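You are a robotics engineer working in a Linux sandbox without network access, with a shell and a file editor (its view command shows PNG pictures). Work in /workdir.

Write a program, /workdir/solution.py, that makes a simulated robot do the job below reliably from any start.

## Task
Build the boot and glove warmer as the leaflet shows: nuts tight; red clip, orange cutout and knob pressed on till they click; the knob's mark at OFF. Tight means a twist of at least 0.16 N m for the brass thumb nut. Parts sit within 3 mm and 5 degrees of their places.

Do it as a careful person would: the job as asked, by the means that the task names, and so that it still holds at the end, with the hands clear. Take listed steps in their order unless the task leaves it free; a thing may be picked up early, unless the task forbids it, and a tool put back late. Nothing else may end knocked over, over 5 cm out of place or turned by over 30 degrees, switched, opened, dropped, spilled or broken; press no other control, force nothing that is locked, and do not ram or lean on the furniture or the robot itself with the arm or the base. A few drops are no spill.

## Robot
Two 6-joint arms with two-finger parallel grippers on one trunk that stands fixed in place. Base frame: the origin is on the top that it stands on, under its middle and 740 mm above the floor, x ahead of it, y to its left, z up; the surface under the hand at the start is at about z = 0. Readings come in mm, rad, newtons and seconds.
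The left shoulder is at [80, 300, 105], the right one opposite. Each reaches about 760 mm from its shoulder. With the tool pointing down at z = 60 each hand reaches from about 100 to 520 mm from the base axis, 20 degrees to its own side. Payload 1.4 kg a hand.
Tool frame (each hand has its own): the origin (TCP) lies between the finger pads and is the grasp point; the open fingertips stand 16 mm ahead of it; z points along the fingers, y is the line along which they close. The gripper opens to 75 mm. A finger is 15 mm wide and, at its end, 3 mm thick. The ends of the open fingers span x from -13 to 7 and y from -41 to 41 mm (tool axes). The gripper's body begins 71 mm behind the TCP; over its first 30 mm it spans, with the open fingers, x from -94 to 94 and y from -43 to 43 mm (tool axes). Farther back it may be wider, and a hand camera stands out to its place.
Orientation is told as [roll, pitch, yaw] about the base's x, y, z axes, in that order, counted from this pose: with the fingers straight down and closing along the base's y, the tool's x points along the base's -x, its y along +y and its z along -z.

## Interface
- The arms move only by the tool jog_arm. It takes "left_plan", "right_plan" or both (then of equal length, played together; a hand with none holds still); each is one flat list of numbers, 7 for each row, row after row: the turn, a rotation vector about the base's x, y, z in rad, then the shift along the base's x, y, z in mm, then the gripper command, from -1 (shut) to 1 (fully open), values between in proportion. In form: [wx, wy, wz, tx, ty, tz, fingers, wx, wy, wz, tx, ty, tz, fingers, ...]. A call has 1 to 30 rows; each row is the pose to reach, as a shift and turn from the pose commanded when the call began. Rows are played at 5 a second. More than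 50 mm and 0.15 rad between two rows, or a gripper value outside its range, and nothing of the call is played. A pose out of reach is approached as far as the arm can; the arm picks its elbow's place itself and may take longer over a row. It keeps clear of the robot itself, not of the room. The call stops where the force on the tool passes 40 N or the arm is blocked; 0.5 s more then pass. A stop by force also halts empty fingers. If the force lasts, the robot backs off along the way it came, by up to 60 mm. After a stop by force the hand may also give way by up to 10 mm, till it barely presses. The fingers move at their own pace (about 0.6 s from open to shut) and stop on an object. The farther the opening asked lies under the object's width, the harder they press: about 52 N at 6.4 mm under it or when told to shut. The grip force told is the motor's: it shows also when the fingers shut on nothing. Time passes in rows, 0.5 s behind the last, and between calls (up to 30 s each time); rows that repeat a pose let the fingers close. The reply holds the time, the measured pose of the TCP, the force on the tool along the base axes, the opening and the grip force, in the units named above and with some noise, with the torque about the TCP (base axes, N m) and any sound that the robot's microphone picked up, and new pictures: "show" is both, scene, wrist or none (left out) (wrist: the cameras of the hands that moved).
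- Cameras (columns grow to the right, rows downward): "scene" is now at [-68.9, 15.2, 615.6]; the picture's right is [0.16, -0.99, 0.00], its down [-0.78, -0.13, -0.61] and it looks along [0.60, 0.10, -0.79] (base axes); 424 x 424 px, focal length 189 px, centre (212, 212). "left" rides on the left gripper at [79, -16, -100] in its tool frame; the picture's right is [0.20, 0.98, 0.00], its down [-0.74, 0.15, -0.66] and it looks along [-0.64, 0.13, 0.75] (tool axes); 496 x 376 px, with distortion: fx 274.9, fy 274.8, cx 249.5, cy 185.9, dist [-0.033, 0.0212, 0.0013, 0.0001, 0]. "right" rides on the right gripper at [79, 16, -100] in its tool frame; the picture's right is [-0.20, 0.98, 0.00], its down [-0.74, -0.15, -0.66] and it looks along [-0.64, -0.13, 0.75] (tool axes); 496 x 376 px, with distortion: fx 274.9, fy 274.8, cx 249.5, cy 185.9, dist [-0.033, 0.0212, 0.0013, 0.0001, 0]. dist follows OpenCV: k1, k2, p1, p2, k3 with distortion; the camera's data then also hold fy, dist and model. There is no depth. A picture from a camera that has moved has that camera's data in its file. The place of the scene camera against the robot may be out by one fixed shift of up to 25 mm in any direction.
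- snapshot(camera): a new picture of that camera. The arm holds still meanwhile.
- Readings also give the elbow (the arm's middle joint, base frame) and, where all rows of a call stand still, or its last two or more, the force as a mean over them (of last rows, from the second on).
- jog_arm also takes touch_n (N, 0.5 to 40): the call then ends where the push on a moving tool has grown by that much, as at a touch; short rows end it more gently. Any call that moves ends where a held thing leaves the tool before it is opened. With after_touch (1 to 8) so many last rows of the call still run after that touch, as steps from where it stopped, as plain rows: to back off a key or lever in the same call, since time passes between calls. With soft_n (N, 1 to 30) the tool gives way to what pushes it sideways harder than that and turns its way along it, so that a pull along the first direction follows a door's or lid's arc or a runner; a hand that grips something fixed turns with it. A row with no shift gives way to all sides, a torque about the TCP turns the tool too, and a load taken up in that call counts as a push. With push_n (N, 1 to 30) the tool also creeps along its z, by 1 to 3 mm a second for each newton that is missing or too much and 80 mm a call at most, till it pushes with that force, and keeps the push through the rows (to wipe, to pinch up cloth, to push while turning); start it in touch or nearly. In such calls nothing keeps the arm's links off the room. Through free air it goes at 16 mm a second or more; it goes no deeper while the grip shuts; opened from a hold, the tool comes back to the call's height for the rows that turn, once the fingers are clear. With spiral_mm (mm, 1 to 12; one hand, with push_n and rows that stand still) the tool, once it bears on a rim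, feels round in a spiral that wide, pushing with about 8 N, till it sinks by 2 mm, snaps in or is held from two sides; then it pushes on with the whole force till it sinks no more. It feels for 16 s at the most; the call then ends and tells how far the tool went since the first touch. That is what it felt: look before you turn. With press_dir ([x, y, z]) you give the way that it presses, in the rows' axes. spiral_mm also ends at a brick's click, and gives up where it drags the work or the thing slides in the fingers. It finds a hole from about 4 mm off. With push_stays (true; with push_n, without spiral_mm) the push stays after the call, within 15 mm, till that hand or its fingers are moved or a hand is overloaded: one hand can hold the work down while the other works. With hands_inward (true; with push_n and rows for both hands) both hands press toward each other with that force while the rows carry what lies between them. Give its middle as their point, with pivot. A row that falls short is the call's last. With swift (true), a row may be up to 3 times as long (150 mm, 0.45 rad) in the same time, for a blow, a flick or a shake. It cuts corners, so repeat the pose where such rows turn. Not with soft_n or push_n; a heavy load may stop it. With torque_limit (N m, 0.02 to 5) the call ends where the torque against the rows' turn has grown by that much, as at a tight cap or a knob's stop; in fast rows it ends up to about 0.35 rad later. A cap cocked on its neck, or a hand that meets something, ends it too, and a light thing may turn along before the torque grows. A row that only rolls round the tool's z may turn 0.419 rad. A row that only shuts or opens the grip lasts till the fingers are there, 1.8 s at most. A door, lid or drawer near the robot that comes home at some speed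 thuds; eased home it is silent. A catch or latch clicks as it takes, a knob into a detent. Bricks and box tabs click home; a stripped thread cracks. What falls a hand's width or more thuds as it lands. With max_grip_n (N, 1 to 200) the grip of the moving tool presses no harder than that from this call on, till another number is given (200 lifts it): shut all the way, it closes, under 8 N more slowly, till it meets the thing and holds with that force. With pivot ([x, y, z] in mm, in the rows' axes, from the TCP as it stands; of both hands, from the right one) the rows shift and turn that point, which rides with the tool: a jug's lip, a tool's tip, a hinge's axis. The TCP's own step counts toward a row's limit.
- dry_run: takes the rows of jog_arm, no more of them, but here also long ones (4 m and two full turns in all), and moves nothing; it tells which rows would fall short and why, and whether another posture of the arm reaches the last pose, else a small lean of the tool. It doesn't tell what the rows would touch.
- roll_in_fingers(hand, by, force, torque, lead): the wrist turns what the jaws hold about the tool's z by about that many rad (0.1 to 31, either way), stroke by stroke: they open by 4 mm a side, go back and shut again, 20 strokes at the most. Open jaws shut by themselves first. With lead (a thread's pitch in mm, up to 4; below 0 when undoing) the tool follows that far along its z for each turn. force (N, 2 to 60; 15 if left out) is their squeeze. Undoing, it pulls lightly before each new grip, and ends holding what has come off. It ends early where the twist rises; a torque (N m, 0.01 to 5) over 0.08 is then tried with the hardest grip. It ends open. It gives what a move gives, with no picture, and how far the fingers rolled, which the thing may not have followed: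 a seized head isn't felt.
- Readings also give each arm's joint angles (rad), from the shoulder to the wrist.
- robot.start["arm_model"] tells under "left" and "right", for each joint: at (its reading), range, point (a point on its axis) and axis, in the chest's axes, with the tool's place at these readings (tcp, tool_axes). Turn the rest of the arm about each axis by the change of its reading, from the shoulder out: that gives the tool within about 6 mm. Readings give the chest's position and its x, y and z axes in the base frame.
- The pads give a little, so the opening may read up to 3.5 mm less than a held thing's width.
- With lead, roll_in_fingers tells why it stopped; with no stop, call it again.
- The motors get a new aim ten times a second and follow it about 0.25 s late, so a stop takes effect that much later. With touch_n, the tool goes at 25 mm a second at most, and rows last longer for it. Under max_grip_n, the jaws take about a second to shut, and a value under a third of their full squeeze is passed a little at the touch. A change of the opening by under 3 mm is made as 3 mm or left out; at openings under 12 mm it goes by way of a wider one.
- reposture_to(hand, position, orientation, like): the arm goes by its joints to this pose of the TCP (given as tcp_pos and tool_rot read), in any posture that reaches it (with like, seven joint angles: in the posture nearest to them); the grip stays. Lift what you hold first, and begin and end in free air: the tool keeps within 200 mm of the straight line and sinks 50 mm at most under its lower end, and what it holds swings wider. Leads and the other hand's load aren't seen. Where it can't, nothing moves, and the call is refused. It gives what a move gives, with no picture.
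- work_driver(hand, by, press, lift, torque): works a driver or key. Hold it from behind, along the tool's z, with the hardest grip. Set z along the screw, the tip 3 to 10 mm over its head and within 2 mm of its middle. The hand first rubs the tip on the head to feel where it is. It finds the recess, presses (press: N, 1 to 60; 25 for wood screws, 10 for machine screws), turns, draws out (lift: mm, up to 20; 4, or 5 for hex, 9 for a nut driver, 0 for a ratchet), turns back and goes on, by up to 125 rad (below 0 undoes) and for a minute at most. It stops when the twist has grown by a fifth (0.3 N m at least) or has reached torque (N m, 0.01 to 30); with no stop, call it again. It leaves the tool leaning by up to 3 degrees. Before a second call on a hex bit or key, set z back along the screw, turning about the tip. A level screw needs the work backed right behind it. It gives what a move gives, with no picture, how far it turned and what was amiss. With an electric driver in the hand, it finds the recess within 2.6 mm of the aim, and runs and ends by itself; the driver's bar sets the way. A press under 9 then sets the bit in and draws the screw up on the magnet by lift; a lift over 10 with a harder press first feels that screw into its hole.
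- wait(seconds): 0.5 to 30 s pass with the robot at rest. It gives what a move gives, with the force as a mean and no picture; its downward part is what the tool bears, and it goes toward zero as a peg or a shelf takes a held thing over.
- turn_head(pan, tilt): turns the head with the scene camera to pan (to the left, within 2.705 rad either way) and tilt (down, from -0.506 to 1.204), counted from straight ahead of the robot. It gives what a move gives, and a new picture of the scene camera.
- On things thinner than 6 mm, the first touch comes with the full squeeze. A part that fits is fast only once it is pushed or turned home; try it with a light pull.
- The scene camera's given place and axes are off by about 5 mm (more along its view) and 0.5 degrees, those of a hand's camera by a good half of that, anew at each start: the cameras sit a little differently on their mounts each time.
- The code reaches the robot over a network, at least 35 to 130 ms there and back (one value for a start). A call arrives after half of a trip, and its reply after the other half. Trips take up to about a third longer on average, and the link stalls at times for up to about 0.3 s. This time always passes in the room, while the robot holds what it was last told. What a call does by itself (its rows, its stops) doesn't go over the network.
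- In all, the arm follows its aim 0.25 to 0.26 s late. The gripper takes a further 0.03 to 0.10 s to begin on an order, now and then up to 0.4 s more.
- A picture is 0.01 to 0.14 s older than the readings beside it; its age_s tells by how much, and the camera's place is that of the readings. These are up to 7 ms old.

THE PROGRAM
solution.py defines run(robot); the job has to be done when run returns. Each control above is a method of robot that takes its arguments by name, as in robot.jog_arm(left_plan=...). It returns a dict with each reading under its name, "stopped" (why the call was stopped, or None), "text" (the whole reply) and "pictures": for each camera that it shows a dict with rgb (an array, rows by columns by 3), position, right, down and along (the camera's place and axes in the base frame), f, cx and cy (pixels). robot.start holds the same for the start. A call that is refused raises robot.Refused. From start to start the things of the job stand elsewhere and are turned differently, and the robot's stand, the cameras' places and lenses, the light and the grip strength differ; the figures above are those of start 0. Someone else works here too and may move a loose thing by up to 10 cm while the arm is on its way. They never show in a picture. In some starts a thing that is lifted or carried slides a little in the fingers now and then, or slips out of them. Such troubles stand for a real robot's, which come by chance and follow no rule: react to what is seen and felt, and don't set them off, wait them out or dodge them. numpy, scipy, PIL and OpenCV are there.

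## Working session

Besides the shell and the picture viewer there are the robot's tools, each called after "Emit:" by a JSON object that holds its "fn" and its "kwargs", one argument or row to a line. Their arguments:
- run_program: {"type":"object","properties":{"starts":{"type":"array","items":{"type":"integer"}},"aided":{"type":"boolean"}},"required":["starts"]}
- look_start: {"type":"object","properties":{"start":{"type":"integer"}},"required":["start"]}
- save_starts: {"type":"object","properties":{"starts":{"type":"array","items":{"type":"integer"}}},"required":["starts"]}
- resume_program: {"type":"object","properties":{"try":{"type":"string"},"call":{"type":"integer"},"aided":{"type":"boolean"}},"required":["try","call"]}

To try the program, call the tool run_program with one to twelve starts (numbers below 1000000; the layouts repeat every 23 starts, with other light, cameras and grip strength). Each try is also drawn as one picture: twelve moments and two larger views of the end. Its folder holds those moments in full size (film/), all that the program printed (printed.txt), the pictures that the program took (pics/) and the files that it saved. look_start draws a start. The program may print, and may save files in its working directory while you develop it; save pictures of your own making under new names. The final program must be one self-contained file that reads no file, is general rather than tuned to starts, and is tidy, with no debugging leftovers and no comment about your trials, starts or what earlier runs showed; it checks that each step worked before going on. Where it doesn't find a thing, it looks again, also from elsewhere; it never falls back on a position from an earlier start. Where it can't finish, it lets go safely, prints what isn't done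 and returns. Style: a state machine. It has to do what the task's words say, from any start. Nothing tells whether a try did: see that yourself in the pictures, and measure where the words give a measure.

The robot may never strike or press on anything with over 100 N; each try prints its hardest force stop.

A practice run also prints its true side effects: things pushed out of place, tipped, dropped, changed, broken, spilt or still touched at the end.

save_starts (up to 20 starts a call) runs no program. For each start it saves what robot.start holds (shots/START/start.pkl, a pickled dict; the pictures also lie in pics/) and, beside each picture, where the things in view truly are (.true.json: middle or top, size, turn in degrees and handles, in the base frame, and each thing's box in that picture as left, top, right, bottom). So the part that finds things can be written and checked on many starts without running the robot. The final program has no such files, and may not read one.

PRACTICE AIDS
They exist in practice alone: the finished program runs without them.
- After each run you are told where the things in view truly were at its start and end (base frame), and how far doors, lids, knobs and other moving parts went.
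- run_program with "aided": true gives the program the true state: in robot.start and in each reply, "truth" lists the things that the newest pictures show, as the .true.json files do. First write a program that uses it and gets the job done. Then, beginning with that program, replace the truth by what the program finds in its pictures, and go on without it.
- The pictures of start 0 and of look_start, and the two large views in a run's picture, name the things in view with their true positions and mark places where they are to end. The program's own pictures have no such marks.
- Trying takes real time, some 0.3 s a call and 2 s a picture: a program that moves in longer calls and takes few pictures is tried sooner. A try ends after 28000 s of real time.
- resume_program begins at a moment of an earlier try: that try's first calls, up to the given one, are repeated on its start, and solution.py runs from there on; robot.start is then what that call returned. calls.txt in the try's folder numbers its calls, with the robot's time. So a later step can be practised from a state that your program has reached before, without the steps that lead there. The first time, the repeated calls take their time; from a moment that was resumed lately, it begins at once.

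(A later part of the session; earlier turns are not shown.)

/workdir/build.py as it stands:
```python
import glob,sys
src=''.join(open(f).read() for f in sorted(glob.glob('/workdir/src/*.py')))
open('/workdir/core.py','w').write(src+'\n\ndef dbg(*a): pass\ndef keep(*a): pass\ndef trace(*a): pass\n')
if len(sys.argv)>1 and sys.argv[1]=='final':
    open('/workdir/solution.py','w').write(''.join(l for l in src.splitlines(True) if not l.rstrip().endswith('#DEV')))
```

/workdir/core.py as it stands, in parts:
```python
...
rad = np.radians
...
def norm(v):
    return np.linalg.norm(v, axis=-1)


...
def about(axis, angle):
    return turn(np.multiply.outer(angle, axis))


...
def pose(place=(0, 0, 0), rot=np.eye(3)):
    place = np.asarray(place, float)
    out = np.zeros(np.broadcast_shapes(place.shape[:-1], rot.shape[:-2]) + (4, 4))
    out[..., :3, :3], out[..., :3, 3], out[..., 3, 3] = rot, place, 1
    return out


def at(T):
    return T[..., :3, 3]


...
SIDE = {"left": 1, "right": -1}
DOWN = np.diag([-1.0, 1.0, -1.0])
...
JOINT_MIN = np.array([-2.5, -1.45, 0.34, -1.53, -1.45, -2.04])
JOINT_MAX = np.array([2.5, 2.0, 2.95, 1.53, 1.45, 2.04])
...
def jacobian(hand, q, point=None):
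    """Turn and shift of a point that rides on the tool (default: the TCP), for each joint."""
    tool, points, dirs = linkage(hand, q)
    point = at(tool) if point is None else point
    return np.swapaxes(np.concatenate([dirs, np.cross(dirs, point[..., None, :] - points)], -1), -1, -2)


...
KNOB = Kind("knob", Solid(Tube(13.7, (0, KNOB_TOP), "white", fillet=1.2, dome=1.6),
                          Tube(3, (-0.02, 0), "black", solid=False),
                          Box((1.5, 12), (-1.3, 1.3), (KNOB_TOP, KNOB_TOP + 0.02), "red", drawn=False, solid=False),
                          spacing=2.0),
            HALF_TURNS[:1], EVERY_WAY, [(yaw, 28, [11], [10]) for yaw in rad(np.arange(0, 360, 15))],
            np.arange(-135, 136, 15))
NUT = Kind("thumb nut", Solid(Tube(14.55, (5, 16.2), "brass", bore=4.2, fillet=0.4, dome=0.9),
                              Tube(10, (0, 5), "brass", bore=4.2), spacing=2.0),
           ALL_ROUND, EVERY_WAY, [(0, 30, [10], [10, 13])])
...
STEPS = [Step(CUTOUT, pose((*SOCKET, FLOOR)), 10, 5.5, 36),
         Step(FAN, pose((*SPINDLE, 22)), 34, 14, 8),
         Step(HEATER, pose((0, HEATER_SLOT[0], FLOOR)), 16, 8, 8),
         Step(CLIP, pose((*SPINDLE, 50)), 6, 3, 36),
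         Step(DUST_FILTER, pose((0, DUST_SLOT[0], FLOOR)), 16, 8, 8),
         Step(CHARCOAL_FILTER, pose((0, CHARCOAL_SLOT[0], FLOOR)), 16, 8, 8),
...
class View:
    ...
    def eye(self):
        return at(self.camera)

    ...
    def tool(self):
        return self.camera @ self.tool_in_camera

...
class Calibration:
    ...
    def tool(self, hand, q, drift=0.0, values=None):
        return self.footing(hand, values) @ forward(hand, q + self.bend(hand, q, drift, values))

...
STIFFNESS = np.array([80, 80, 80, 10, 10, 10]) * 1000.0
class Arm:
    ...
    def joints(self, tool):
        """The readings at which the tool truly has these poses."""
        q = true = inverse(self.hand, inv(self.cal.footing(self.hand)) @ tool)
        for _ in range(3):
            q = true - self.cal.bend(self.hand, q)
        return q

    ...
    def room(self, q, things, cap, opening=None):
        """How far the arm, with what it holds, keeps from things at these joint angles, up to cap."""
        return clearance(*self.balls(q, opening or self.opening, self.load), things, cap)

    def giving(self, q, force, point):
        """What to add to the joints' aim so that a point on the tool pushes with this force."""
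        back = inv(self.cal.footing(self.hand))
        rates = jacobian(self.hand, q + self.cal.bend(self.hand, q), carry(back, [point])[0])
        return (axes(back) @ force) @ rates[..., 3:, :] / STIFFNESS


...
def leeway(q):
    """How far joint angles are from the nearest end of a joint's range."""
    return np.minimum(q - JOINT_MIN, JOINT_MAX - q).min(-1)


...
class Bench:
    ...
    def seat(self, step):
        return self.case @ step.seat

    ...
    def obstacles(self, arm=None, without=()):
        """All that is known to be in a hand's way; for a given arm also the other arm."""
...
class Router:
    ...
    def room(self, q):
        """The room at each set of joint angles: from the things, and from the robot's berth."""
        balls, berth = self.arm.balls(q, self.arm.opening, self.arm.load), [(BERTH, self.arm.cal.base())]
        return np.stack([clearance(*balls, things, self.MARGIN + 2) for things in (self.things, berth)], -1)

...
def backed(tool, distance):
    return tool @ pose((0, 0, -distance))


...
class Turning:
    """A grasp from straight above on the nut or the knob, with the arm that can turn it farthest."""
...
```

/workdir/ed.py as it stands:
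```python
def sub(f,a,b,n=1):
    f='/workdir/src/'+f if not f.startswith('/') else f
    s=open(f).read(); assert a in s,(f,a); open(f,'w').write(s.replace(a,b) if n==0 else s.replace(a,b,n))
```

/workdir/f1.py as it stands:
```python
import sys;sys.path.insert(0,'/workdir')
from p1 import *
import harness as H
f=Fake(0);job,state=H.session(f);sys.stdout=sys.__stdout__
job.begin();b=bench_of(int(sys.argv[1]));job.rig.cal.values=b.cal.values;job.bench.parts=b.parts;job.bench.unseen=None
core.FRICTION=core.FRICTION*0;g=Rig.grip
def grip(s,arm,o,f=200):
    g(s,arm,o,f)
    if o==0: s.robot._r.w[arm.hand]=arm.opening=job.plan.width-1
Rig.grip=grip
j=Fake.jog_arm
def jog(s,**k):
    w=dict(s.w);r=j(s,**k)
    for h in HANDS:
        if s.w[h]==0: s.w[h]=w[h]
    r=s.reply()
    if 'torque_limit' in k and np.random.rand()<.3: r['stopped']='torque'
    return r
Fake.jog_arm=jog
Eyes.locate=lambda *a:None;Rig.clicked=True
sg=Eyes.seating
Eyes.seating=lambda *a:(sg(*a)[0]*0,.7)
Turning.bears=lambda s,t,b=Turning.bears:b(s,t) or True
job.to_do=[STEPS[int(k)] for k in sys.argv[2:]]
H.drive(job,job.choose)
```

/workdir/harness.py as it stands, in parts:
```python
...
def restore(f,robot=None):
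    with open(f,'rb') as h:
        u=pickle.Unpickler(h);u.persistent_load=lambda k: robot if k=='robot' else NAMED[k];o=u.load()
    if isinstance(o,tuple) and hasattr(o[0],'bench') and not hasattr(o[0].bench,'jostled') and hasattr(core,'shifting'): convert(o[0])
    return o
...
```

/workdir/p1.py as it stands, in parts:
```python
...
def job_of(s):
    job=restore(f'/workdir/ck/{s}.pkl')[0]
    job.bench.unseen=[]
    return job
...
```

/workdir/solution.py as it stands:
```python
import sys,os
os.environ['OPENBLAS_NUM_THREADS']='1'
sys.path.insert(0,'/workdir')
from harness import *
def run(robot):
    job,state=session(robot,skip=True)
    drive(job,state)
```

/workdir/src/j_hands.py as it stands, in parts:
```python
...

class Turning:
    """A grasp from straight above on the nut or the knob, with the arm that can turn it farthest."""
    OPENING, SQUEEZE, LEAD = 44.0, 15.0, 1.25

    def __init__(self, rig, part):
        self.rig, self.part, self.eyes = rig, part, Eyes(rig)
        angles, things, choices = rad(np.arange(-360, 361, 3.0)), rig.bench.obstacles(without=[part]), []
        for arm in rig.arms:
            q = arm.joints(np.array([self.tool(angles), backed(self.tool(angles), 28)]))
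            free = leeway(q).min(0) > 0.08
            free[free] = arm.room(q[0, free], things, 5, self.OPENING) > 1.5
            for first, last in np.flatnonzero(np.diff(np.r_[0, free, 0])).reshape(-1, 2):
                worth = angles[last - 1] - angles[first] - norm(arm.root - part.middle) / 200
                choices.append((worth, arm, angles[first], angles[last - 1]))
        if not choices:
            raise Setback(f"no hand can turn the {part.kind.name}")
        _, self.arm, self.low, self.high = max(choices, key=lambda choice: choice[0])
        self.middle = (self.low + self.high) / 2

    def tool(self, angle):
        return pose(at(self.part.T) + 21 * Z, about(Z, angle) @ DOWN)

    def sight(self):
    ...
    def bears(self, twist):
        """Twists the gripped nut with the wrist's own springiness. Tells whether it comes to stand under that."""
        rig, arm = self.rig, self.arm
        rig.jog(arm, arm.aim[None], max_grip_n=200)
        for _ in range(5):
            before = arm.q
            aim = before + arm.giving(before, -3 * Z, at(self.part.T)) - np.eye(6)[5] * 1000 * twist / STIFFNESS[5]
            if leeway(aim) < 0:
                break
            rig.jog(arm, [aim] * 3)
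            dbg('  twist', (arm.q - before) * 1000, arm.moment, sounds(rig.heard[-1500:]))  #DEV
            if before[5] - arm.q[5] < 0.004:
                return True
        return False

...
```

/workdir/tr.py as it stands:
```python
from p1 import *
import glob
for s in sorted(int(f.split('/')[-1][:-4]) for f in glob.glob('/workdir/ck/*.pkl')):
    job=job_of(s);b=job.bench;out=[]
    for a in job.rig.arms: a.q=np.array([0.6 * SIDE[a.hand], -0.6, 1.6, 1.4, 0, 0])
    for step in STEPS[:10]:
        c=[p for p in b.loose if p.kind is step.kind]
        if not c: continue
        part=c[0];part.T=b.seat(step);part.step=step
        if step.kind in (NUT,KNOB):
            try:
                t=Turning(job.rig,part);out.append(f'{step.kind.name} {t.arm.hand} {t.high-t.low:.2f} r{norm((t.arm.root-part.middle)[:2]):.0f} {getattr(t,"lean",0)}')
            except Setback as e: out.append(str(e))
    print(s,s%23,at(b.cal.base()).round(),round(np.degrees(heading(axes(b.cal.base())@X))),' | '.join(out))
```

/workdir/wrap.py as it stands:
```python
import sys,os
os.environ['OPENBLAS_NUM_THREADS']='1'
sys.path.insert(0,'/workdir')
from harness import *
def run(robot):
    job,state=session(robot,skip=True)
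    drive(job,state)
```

```bash
cd /workdir && cat ed.py; sed -i "s|^    if isinstance(o,tuple) and hasattr(o\[0\],'bench') and not hasattr(o\[0\].bench,'jostled')|    if isinstance(o,tuple) and hasattr(o[0],'bench'):\n        for a in o[0].rig.arms: a.__dict__.setdefault('barred',[])\n&|" harness.py; grep -n barred harness.py
cat > tr2.py <<'EOF'
from p1 import *
for s in (40,26,0,4):
    job=job_of(s);b=job.bench;out=[]
    for a in job.rig.arms: a.q=np.array([0.6 * SIDE[a.hand], -0.6, 1.6, 1.4, 0, 0])
    for step in STEPS[:10]:
        c=[p for p in b.loose if p.kind is step.kind]
        part=c[0];part.T=b.seat(step);part.step=step
        if step.kind in (NUT,KNOB):
            t=Turning(job.rig,part)
            if t.high-t.low>4: continue
            print(s,step.kind.name,t.arm.hand,t.low,t.high)
            angles=rad(np.arange(-180,181,20.));things=b.obstacles(without=[part])
            for arm in job.rig.arms:
                q=arm.joints(np.array([t.tool(angles),backed(t.tool(angles),28)]))
                m=np.minimum(q-JOINT_MIN,JOINT_MAX-q).min(0)
                if (m.min(-1)>0).any():
                    print(' ',arm.hand,'lee',(m.min(-1)*100).round().astype(int).clip(-9,99));print('        joint',m.argmin(-1));print('        room',arm.room(q[0],things,9,44).round().astype(int).clip(-9,9))
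EOF
python3 tr2.py; (timeout 570 python3 p1.py 4 10 12 21 40 > /tmp/pa.txt 2>&1 &)
```

```text
def sub(f,a,b,n=1):
    f='/workdir/src/'+f if not f.startswith('/') else f
    s=open(f).read(); assert a in s,(f,a); open(f,'w').write(s.replace(a,b) if n==0 else s.replace(a,b,n))
29:        for a in o[0].rig.arms: a.__dict__.setdefault('barred',[])
40 knob left -2.5656340004316642 -2.0420352248333655
  left lee [-9 -9 24 29 30 31 31 31 31 31 31 30 29 28  5 -9 -9 -9 -9]
        joint [5 5 5 3 3 3 3 3 3 3 3 3 3 3 5 5 5 5 5]
        room [ 5  5  5  2  0 -1 -3 -3  0  2  0 -3 -3 -1  0  2  5  5  5]
40 thumb nut left -5.654866776461628 -4.817108735504349
  left lee [-9 -8 12 10  8  5  3  2  3  4  6  9 11 13 -9 -9 -9 -9 -9]
        joint [5 5 3 3 3 3 3 3 3 3 3 3 3 3 5 5 5 5 5]
        room [5 5 5 5 4 4 4 4 4 4 4 4 4 5 5 5 5 5 5]
26 knob left -2.9321531433504737 -2.0420352248333655
  left lee [-9 24 35 35 35 34 34 34 34 35 35 35 32 -5 -9 -9 -9 -9 -9]
        joint [5 5 3 3 3 3 3 3 3 3 3 3 5 5 5 5 5 5 5]
        room [ 5  5  5  2  0 -1 -3 -3  0  2  0 -3 -3 -1  0  2  5  5  5]
  right lee [22 -9 -9 -9 -9 -9 -9 19 17 11  5 -2 -9 -8  0  7 13 18 22]
        joint [3 5 5 5 5 5 5 5 3 3 3 3 3 3 3 3 3 3 3]
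        room [ 4  4  4  2  0 -1 -3 -3  0  2  0 -3 -3 -1  0  2  4  4  4]
26 thumb nut right -4.136430327226561 -3.351032163829113
  left lee [-9  7  3 -2 -8 -9 -9 -9 -9 -9 -4  1  6 -8 -9 -9 -9 -9 -9]
        joint [5 3 3 3 3 3 3 3 3 3 3 3 3 5 5 5 5 5 5]
        room [5 5 5 5 5 5 5 4 4 5 5 5 5 5 5 5 5 5 5]
  right lee [-9 -9 -9 -9 -9 -9 14 10  6  2 -2 -5 -4 -1  3  8 12 15 -9]
        joint [5 5 5 5 5 5 3 3 3 3 3 3 3 3 3 3 3 3 5]
        room [4 4 4 4 4 4 4 4 4 4 4 4 4 4 4 4 4 4 4]
0 knob left -3.0892327760299634 -2.0420352248333655
  left lee [ 5 39 38 36 34 33 33 33 35 36 38 39  8 -9 -9 -9 -9 -9  5]
        joint [5 3 3 3 3 3 3 3 3 3 3 3 5 5 5 5 5 5 5]
        room [ 5  5  5  2  0 -1 -3 -3  0  2  0 -3 -3 -1  0  2  5  5  5]
  right lee [ 6 -9 -9 -9 -9 -9  6 30 28 25 23 22 22 22 24 26 28 30  6]
        joint [5 5 5 5 5 5 5 3 3 3 3 3 3 3 3 3 3 3 5]
        room [ 4  4  4  2  0 -1 -3 -3  0  2  0 -3 -3 -1  0  2  4  4  4]
0 thumb nut right -5.497787143782138 -3.612831551628262
  right lee [-9 -9 -9 -9 -9 15 15 13 11  9  8  8  9 10 12 15 17 -3 -9]
        joint [5 5 5 5 5 5 3 3 3 3 3 3 3 3 3 3 3 5 5]
        room [5 5 5 5 5 5 5 5 5 5 5 5 5 5 5 5 5 5 5]
4 knob right -4.241150082346221 -3.612831551628262
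  right lee [-9 -9 -9 -9 -8 29 33 34 35 35 35 35 35 35 34 33 31 -1 -9]
        joint [5 5 5 5 5 5 3 3 3 3 3 3 3 3 3 3 3 5 5]
        room [ 5  5  5  2  0 -1 -3 -3  0  2  0 -3 -3 -1  0  2  5  5  5]
4 thumb nut right 1.1519173063162575 2.722713633111154
  right lee [-9 -9 -9 -9 -9  9 15 13 11  9  7  7  8  9 12 14 16  3 -9]
        joint [5 5 5 5 5 5 3 3 3 3 3 3 3 3 3 3 3 5 5]
        room [5 5 5 5 5 5 5 4 4 4 4 4 4 4 5 5 5 5 5]
```

```bash
cd /workdir && python3 - <<'EOF'
from ed import sub
sub('j_hands.py','''class Turning:
    """A grasp from straight above on the nut or the knob, with the arm that can turn it farthest."""''','''def astride(part, angle, lean):
    """Tool poses that hold the nut or the knob from above, leaning about the line along which the fingers close."""
    return backed(pose(at(part.T) + 10.5 * Z, about(Z, angle) @ about(Y, lean) @ DOWN), 10.5)


class Turning:
    """A grasp on the nut or the knob, with the arm and the lean that can turn it farthest."""''')
sub('j_hands.py','''        for arm in rig.arms:
            q = arm.joints(np.array([self.tool(angles), backed(self.tool(angles), 28)]))
            free = leeway(q).min(0) > 0.08
''','''        for arm, lean in itertools.product(rig.arms, rad([0, -6, 6, -12, 12])):
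            tools = astride(part, angles, lean)
            q = arm.joints(np.array([tools, backed(tools, 28)]))
            free = leeway(q).min(0) > 0.08
''')
sub('j_hands.py','''                worth = angles[last - 1] - angles[first] - norm(arm.root - part.middle) / 200
                choices.append((worth, arm, angles[first], angles[last - 1]))
''','''                worth = angles[last - 1] - angles[first] - norm(arm.root - part.middle) / 200 - 4 * abs(lean)
                choices.append((worth, arm, lean, angles[first], angles[last - 1]))
''')
sub('j_hands.py',"_, self.arm, self.low, self.high = max(","_, self.arm, self.lean, self.low, self.high = max(")
sub('j_hands.py',"        return pose(at(self.part.T) + 21 * Z, about(Z, angle) @ DOWN)\n","        return astride(self.part, angle, self.lean)\n")
sub('j_hands.py','''            before = arm.q
            aim = before + arm.giving(before, -3 * Z, at(self.part.T)) - np.eye(6)[5] * 1000 * twist / STIFFNESS[5]
''','''            before, rates = arm.q, jacobian(arm.hand, arm.q)[2]
            aim = before + arm.giving(before, -3 * Z, at(self.part.T)) - rates * 1000 * twist / STIFFNESS
''')
sub('j_hands.py',"            if before[5] - arm.q[5] < 0.004:\n","            if before[5] - arm.q[5] < 0.004:\n")
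EOF
python3 build.py; python3 tr.py | cut -c1-200 | sed 's/thumb nut/N/g; s/\(0\.[0-9][0-9]\)[0-9]*/\1/g'; cat /tmp/pa.txt
```

```text
0 0 [-343.   -6.   -0.] 0 knob left 1.05 r341 0.0 | N left 4.08 r338 0.0 | N right 3.98 r346 -0.10
1 1 [-343. -207.   -0.] 0 knob left 0.58 r196 0.0 | N left 4.14 r283 0.0 | N left 4.08 r347 0.0
2 2 [-343.  -54.   -0.] 0 knob left 0.99 r300 0.0 | N left 4.14 r314 0.0 | N right 3.98 r376 -0.10
3 3 [-342. -106.   -0.] 0 knob left 0.89 r260 0.0 | N left 4.14 r294 0.0 | N right 3.82 r411 -0.10
4 4 [-344.  196.   -0.] 0 knob right 0.63 r202 0.0 | N right 3.98 r354 -0.10 | N right 4.14 r283 0.0
5 5 [-342. -204.   -0.] 0 knob left 0.58 r197 0.0 | N left 4.19 r282 0.0 | N left 3.98 r348 -0.10
6 6 [-342. -207.   -0.] 0 knob left 0.58 r196 0.0 | N left 4.14 r283 0.0 | N left 4.08 r347 0.0
7 7 [-343. -204.   -0.] 0 knob left 0.58 r197 0.0 | N left 4.14 r282 0.0 | N left 3.98 r348 -0.10
8 8 [-342. -206.   -0.] 0 knob left 0.58 r196 0.0 | N left 4.14 r282 0.0 | N left 4.08 r347 0.0
9 9 [-293.  -54.   -0.] 0 knob left 1.15 r275 0.0 | N left 4.19 r271 0.0 | N right 4.08 r339 0.0
10 10 [-344. -206.   -0.] 0 knob left 0.63 r198 0.0 | N left 4.19 r284 0.0 | N left 4.08 r349 0.0
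11 11 [-342. -206.   -0.] 0 knob left 0.63 r196 0.0 | N left 4.14 r283 0.0 | N left 4.08 r347 0.0
12 12 [-343. -204.   -0.] 0 knob left 0.63 r197 0.0 | N left 4.14 r283 0.0 | N left 4.08 r348 0.0
13 13 [-342. -207.   -0.] 0 knob left 0.63 r196 0.0 | N left 4.14 r282 0.0 | N left 4.08 r346 0.0
14 14 [-293. -156.   -0.] 0 knob left 0.99 r190 0.0 | N left 4.19 r236 0.0 | N left 4.08 r344 0.0
16 16 [-343. -206.   -0.] 0 knob left 0.58 r197 0.0 | N left 4.19 r283 0.0 | N left 4.08 r348 0.0
17 17 [-343. -203.   -0.] 0 knob left 0.52 r198 0.0 | N left 4.14 r282 0.0 | N left 3.82 r349 -0.10
18 18 [-293. -103.   -0.] 0 knob left 0.99 r232 0.0 | N left 4.19 r249 0.0 | N right 3.98 r376 -0.10
19 19 [-343. -106.   -0.] 0 knob left 0.89 r260 0.0 | N left 4.14 r296 0.0 | N right 3.98 r411 -0.10
21 21 [-343.  195.   -0.] 0 knob right 0.63 r202 0.0 | N right 4.08 r354 0.0 | N right 4.14 r283 0.0
24 1 [-344. -207.   -0.] 0 knob left 0.52 r196 0.0 | N left 4.14 r283 0.0 | N left 4.08 r347 0.0
25 2 [-342.  -54.   -0.] 0 knob left 0.99 r300 0.0 | N left 4.14 r313 0.0 | N right 3.98 r375 -0.10
26 3 [-342. -106.   -0.] 0 knob left 0.89 r259 0.0 | N left 4.14 r294 0.0 | N right 3.82 r411 -0.10
27 4 [-343.  196.   -0.] 0 knob right 0.63 r202 0.0 | N right 3.98 r354 -0.10 | N right 4.14 r283 0.0
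28 5 [-341. -204.   -0.] 0 knob left 0.58 r197 0.0 | N left 4.19 r282 0.0 | N left 3.98 r348 -0.10
34 11 [-342. -207.   -0.] 0 knob left 0.63 r196 0.0 | N left 4.14 r282 0.0 | N left 4.08 r347 0.0
37 14 [-293. -156.   -0.] 0 knob left 0.99 r189 0.0 | N left 4.19 r235 0.0 | N left 4.08 r343 0.0
38 15 [-342. -205.   -0.] 0 knob left 0.68 r196 0.0 | N left 4.19 r282 0.0 | N left 4.08 r347 0.0
40 17 [-342. -204.   -0.] 0 knob left 0.52 r196 0.0 | N left 4.14 r281 0.0 | N left 3.61 r347 -0.10
41 18 [-294. -104.   -0.] 0 knob left 0.99 r232 0.0 | N left 4.19 r250 0.0 | N right 3.98 r378 -0.10
43 20 [-343. -206.   -0.] 0 knob left 0.63 r196 0.0 | N left 4.19 r283 0.0 | N left 4.14 r347 0.0
45 22 [-343. -202.   -0.] 0 knob left 0.52 r198 0.0 | N left 4.14 r283 0.0 | N left 3.82 r349 -0.10
4 22 transfers 34s 
    orange cutout: r c16.3 w16 t5>0 sp13 @[-293. -382.]L | r c9.3 w16 t37>53 sp13 @[-280. -375.] | r c4.0 w16 t15>15 sp13
```

```bash
cd /workdir && sed -i 's/^from p1 import \*/from p1 import *\nfrom fake import Fake/; s/job.bench.unseen=None/job.bench.unseen=[];job.searches=2/' f1.py && mkdir -p /tmp/x_start0 && cd /tmp/x_start0 && timeout 550 python3 -u /workdir/f1.py 0 1 6 7 9 2>&1 | grep -v "^ *[0-9]*   " | cut -c1-170 | tail -30; cat /tmp/pa.txt
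```

```text
Fitted the fan wheel.
Fitted the deck.
Fitted the knob.
  106 == deliver call 74
  124 == turn call 86
Fitted the thumb nut.
  148 == choose call 102
  152 end; cpu 49 real 49
4 22 transfers 34s 
    orange cutout: r c16.3 w16 t5>0 sp13 @[-293. -382.]L | r c9.3 w16 t37>53 sp13 @[-280. -375.] | r c4.0 w16 t15>15 sp13
10 21 transfers 49s 
    orange cutout: r c15.2 w16 t8>8 sp13 @[-100. -285.]L | r c9.2 w16 t37>53 sp13 @[-115. -285.] | l c4.3 w16 t15>15 sp13
```

```bash
cd /workdir && sleep 120; cat /tmp/pa.txt | tail -8; sed -i 's/skip=True/skip=False/' wrap.py && cp wrap.py solution.py && cp -r src src020 && awk 'length>120 && !/#DEV/ {print FILENAME": "FNR}' src/*.py; df -h /workdir | tail -1; du -sh runs
```

```text
10 21 transfers 49s 
    orange cutout: r c15.2 w16 t8>8 sp13 @[-100. -285.]L | r c9.2 w16 t37>53 sp13 @[-115. -285.] | l c4.3 w16 t15>15 sp13
12 23 transfers 66s 
    orange cutout: r c14.4 w16 t8>8 sp13 @[ -55. -375.]L | r c9.0 w16 t45>45 sp13 @[-190. -210.] | l c4.1 w16 t15>15 sp13 
    blue nozzle: l c9.9 w40 t23>23 sp8 @[-70. 270.] | l c4.4 w40 t30>30 sp13
21 21 transfers 53s 
    orange cutout: r c17.7 w16 t12>8 sp8 @[-267. -382.]L | r c9.3 w16 t38>53 sp13 @[-280. -375.] | r c4.0 w16 t15>15 sp13
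40 20 transfers 22s
/dev/vda        252G  8.0G   74G  10% /
6.3G	runs
```

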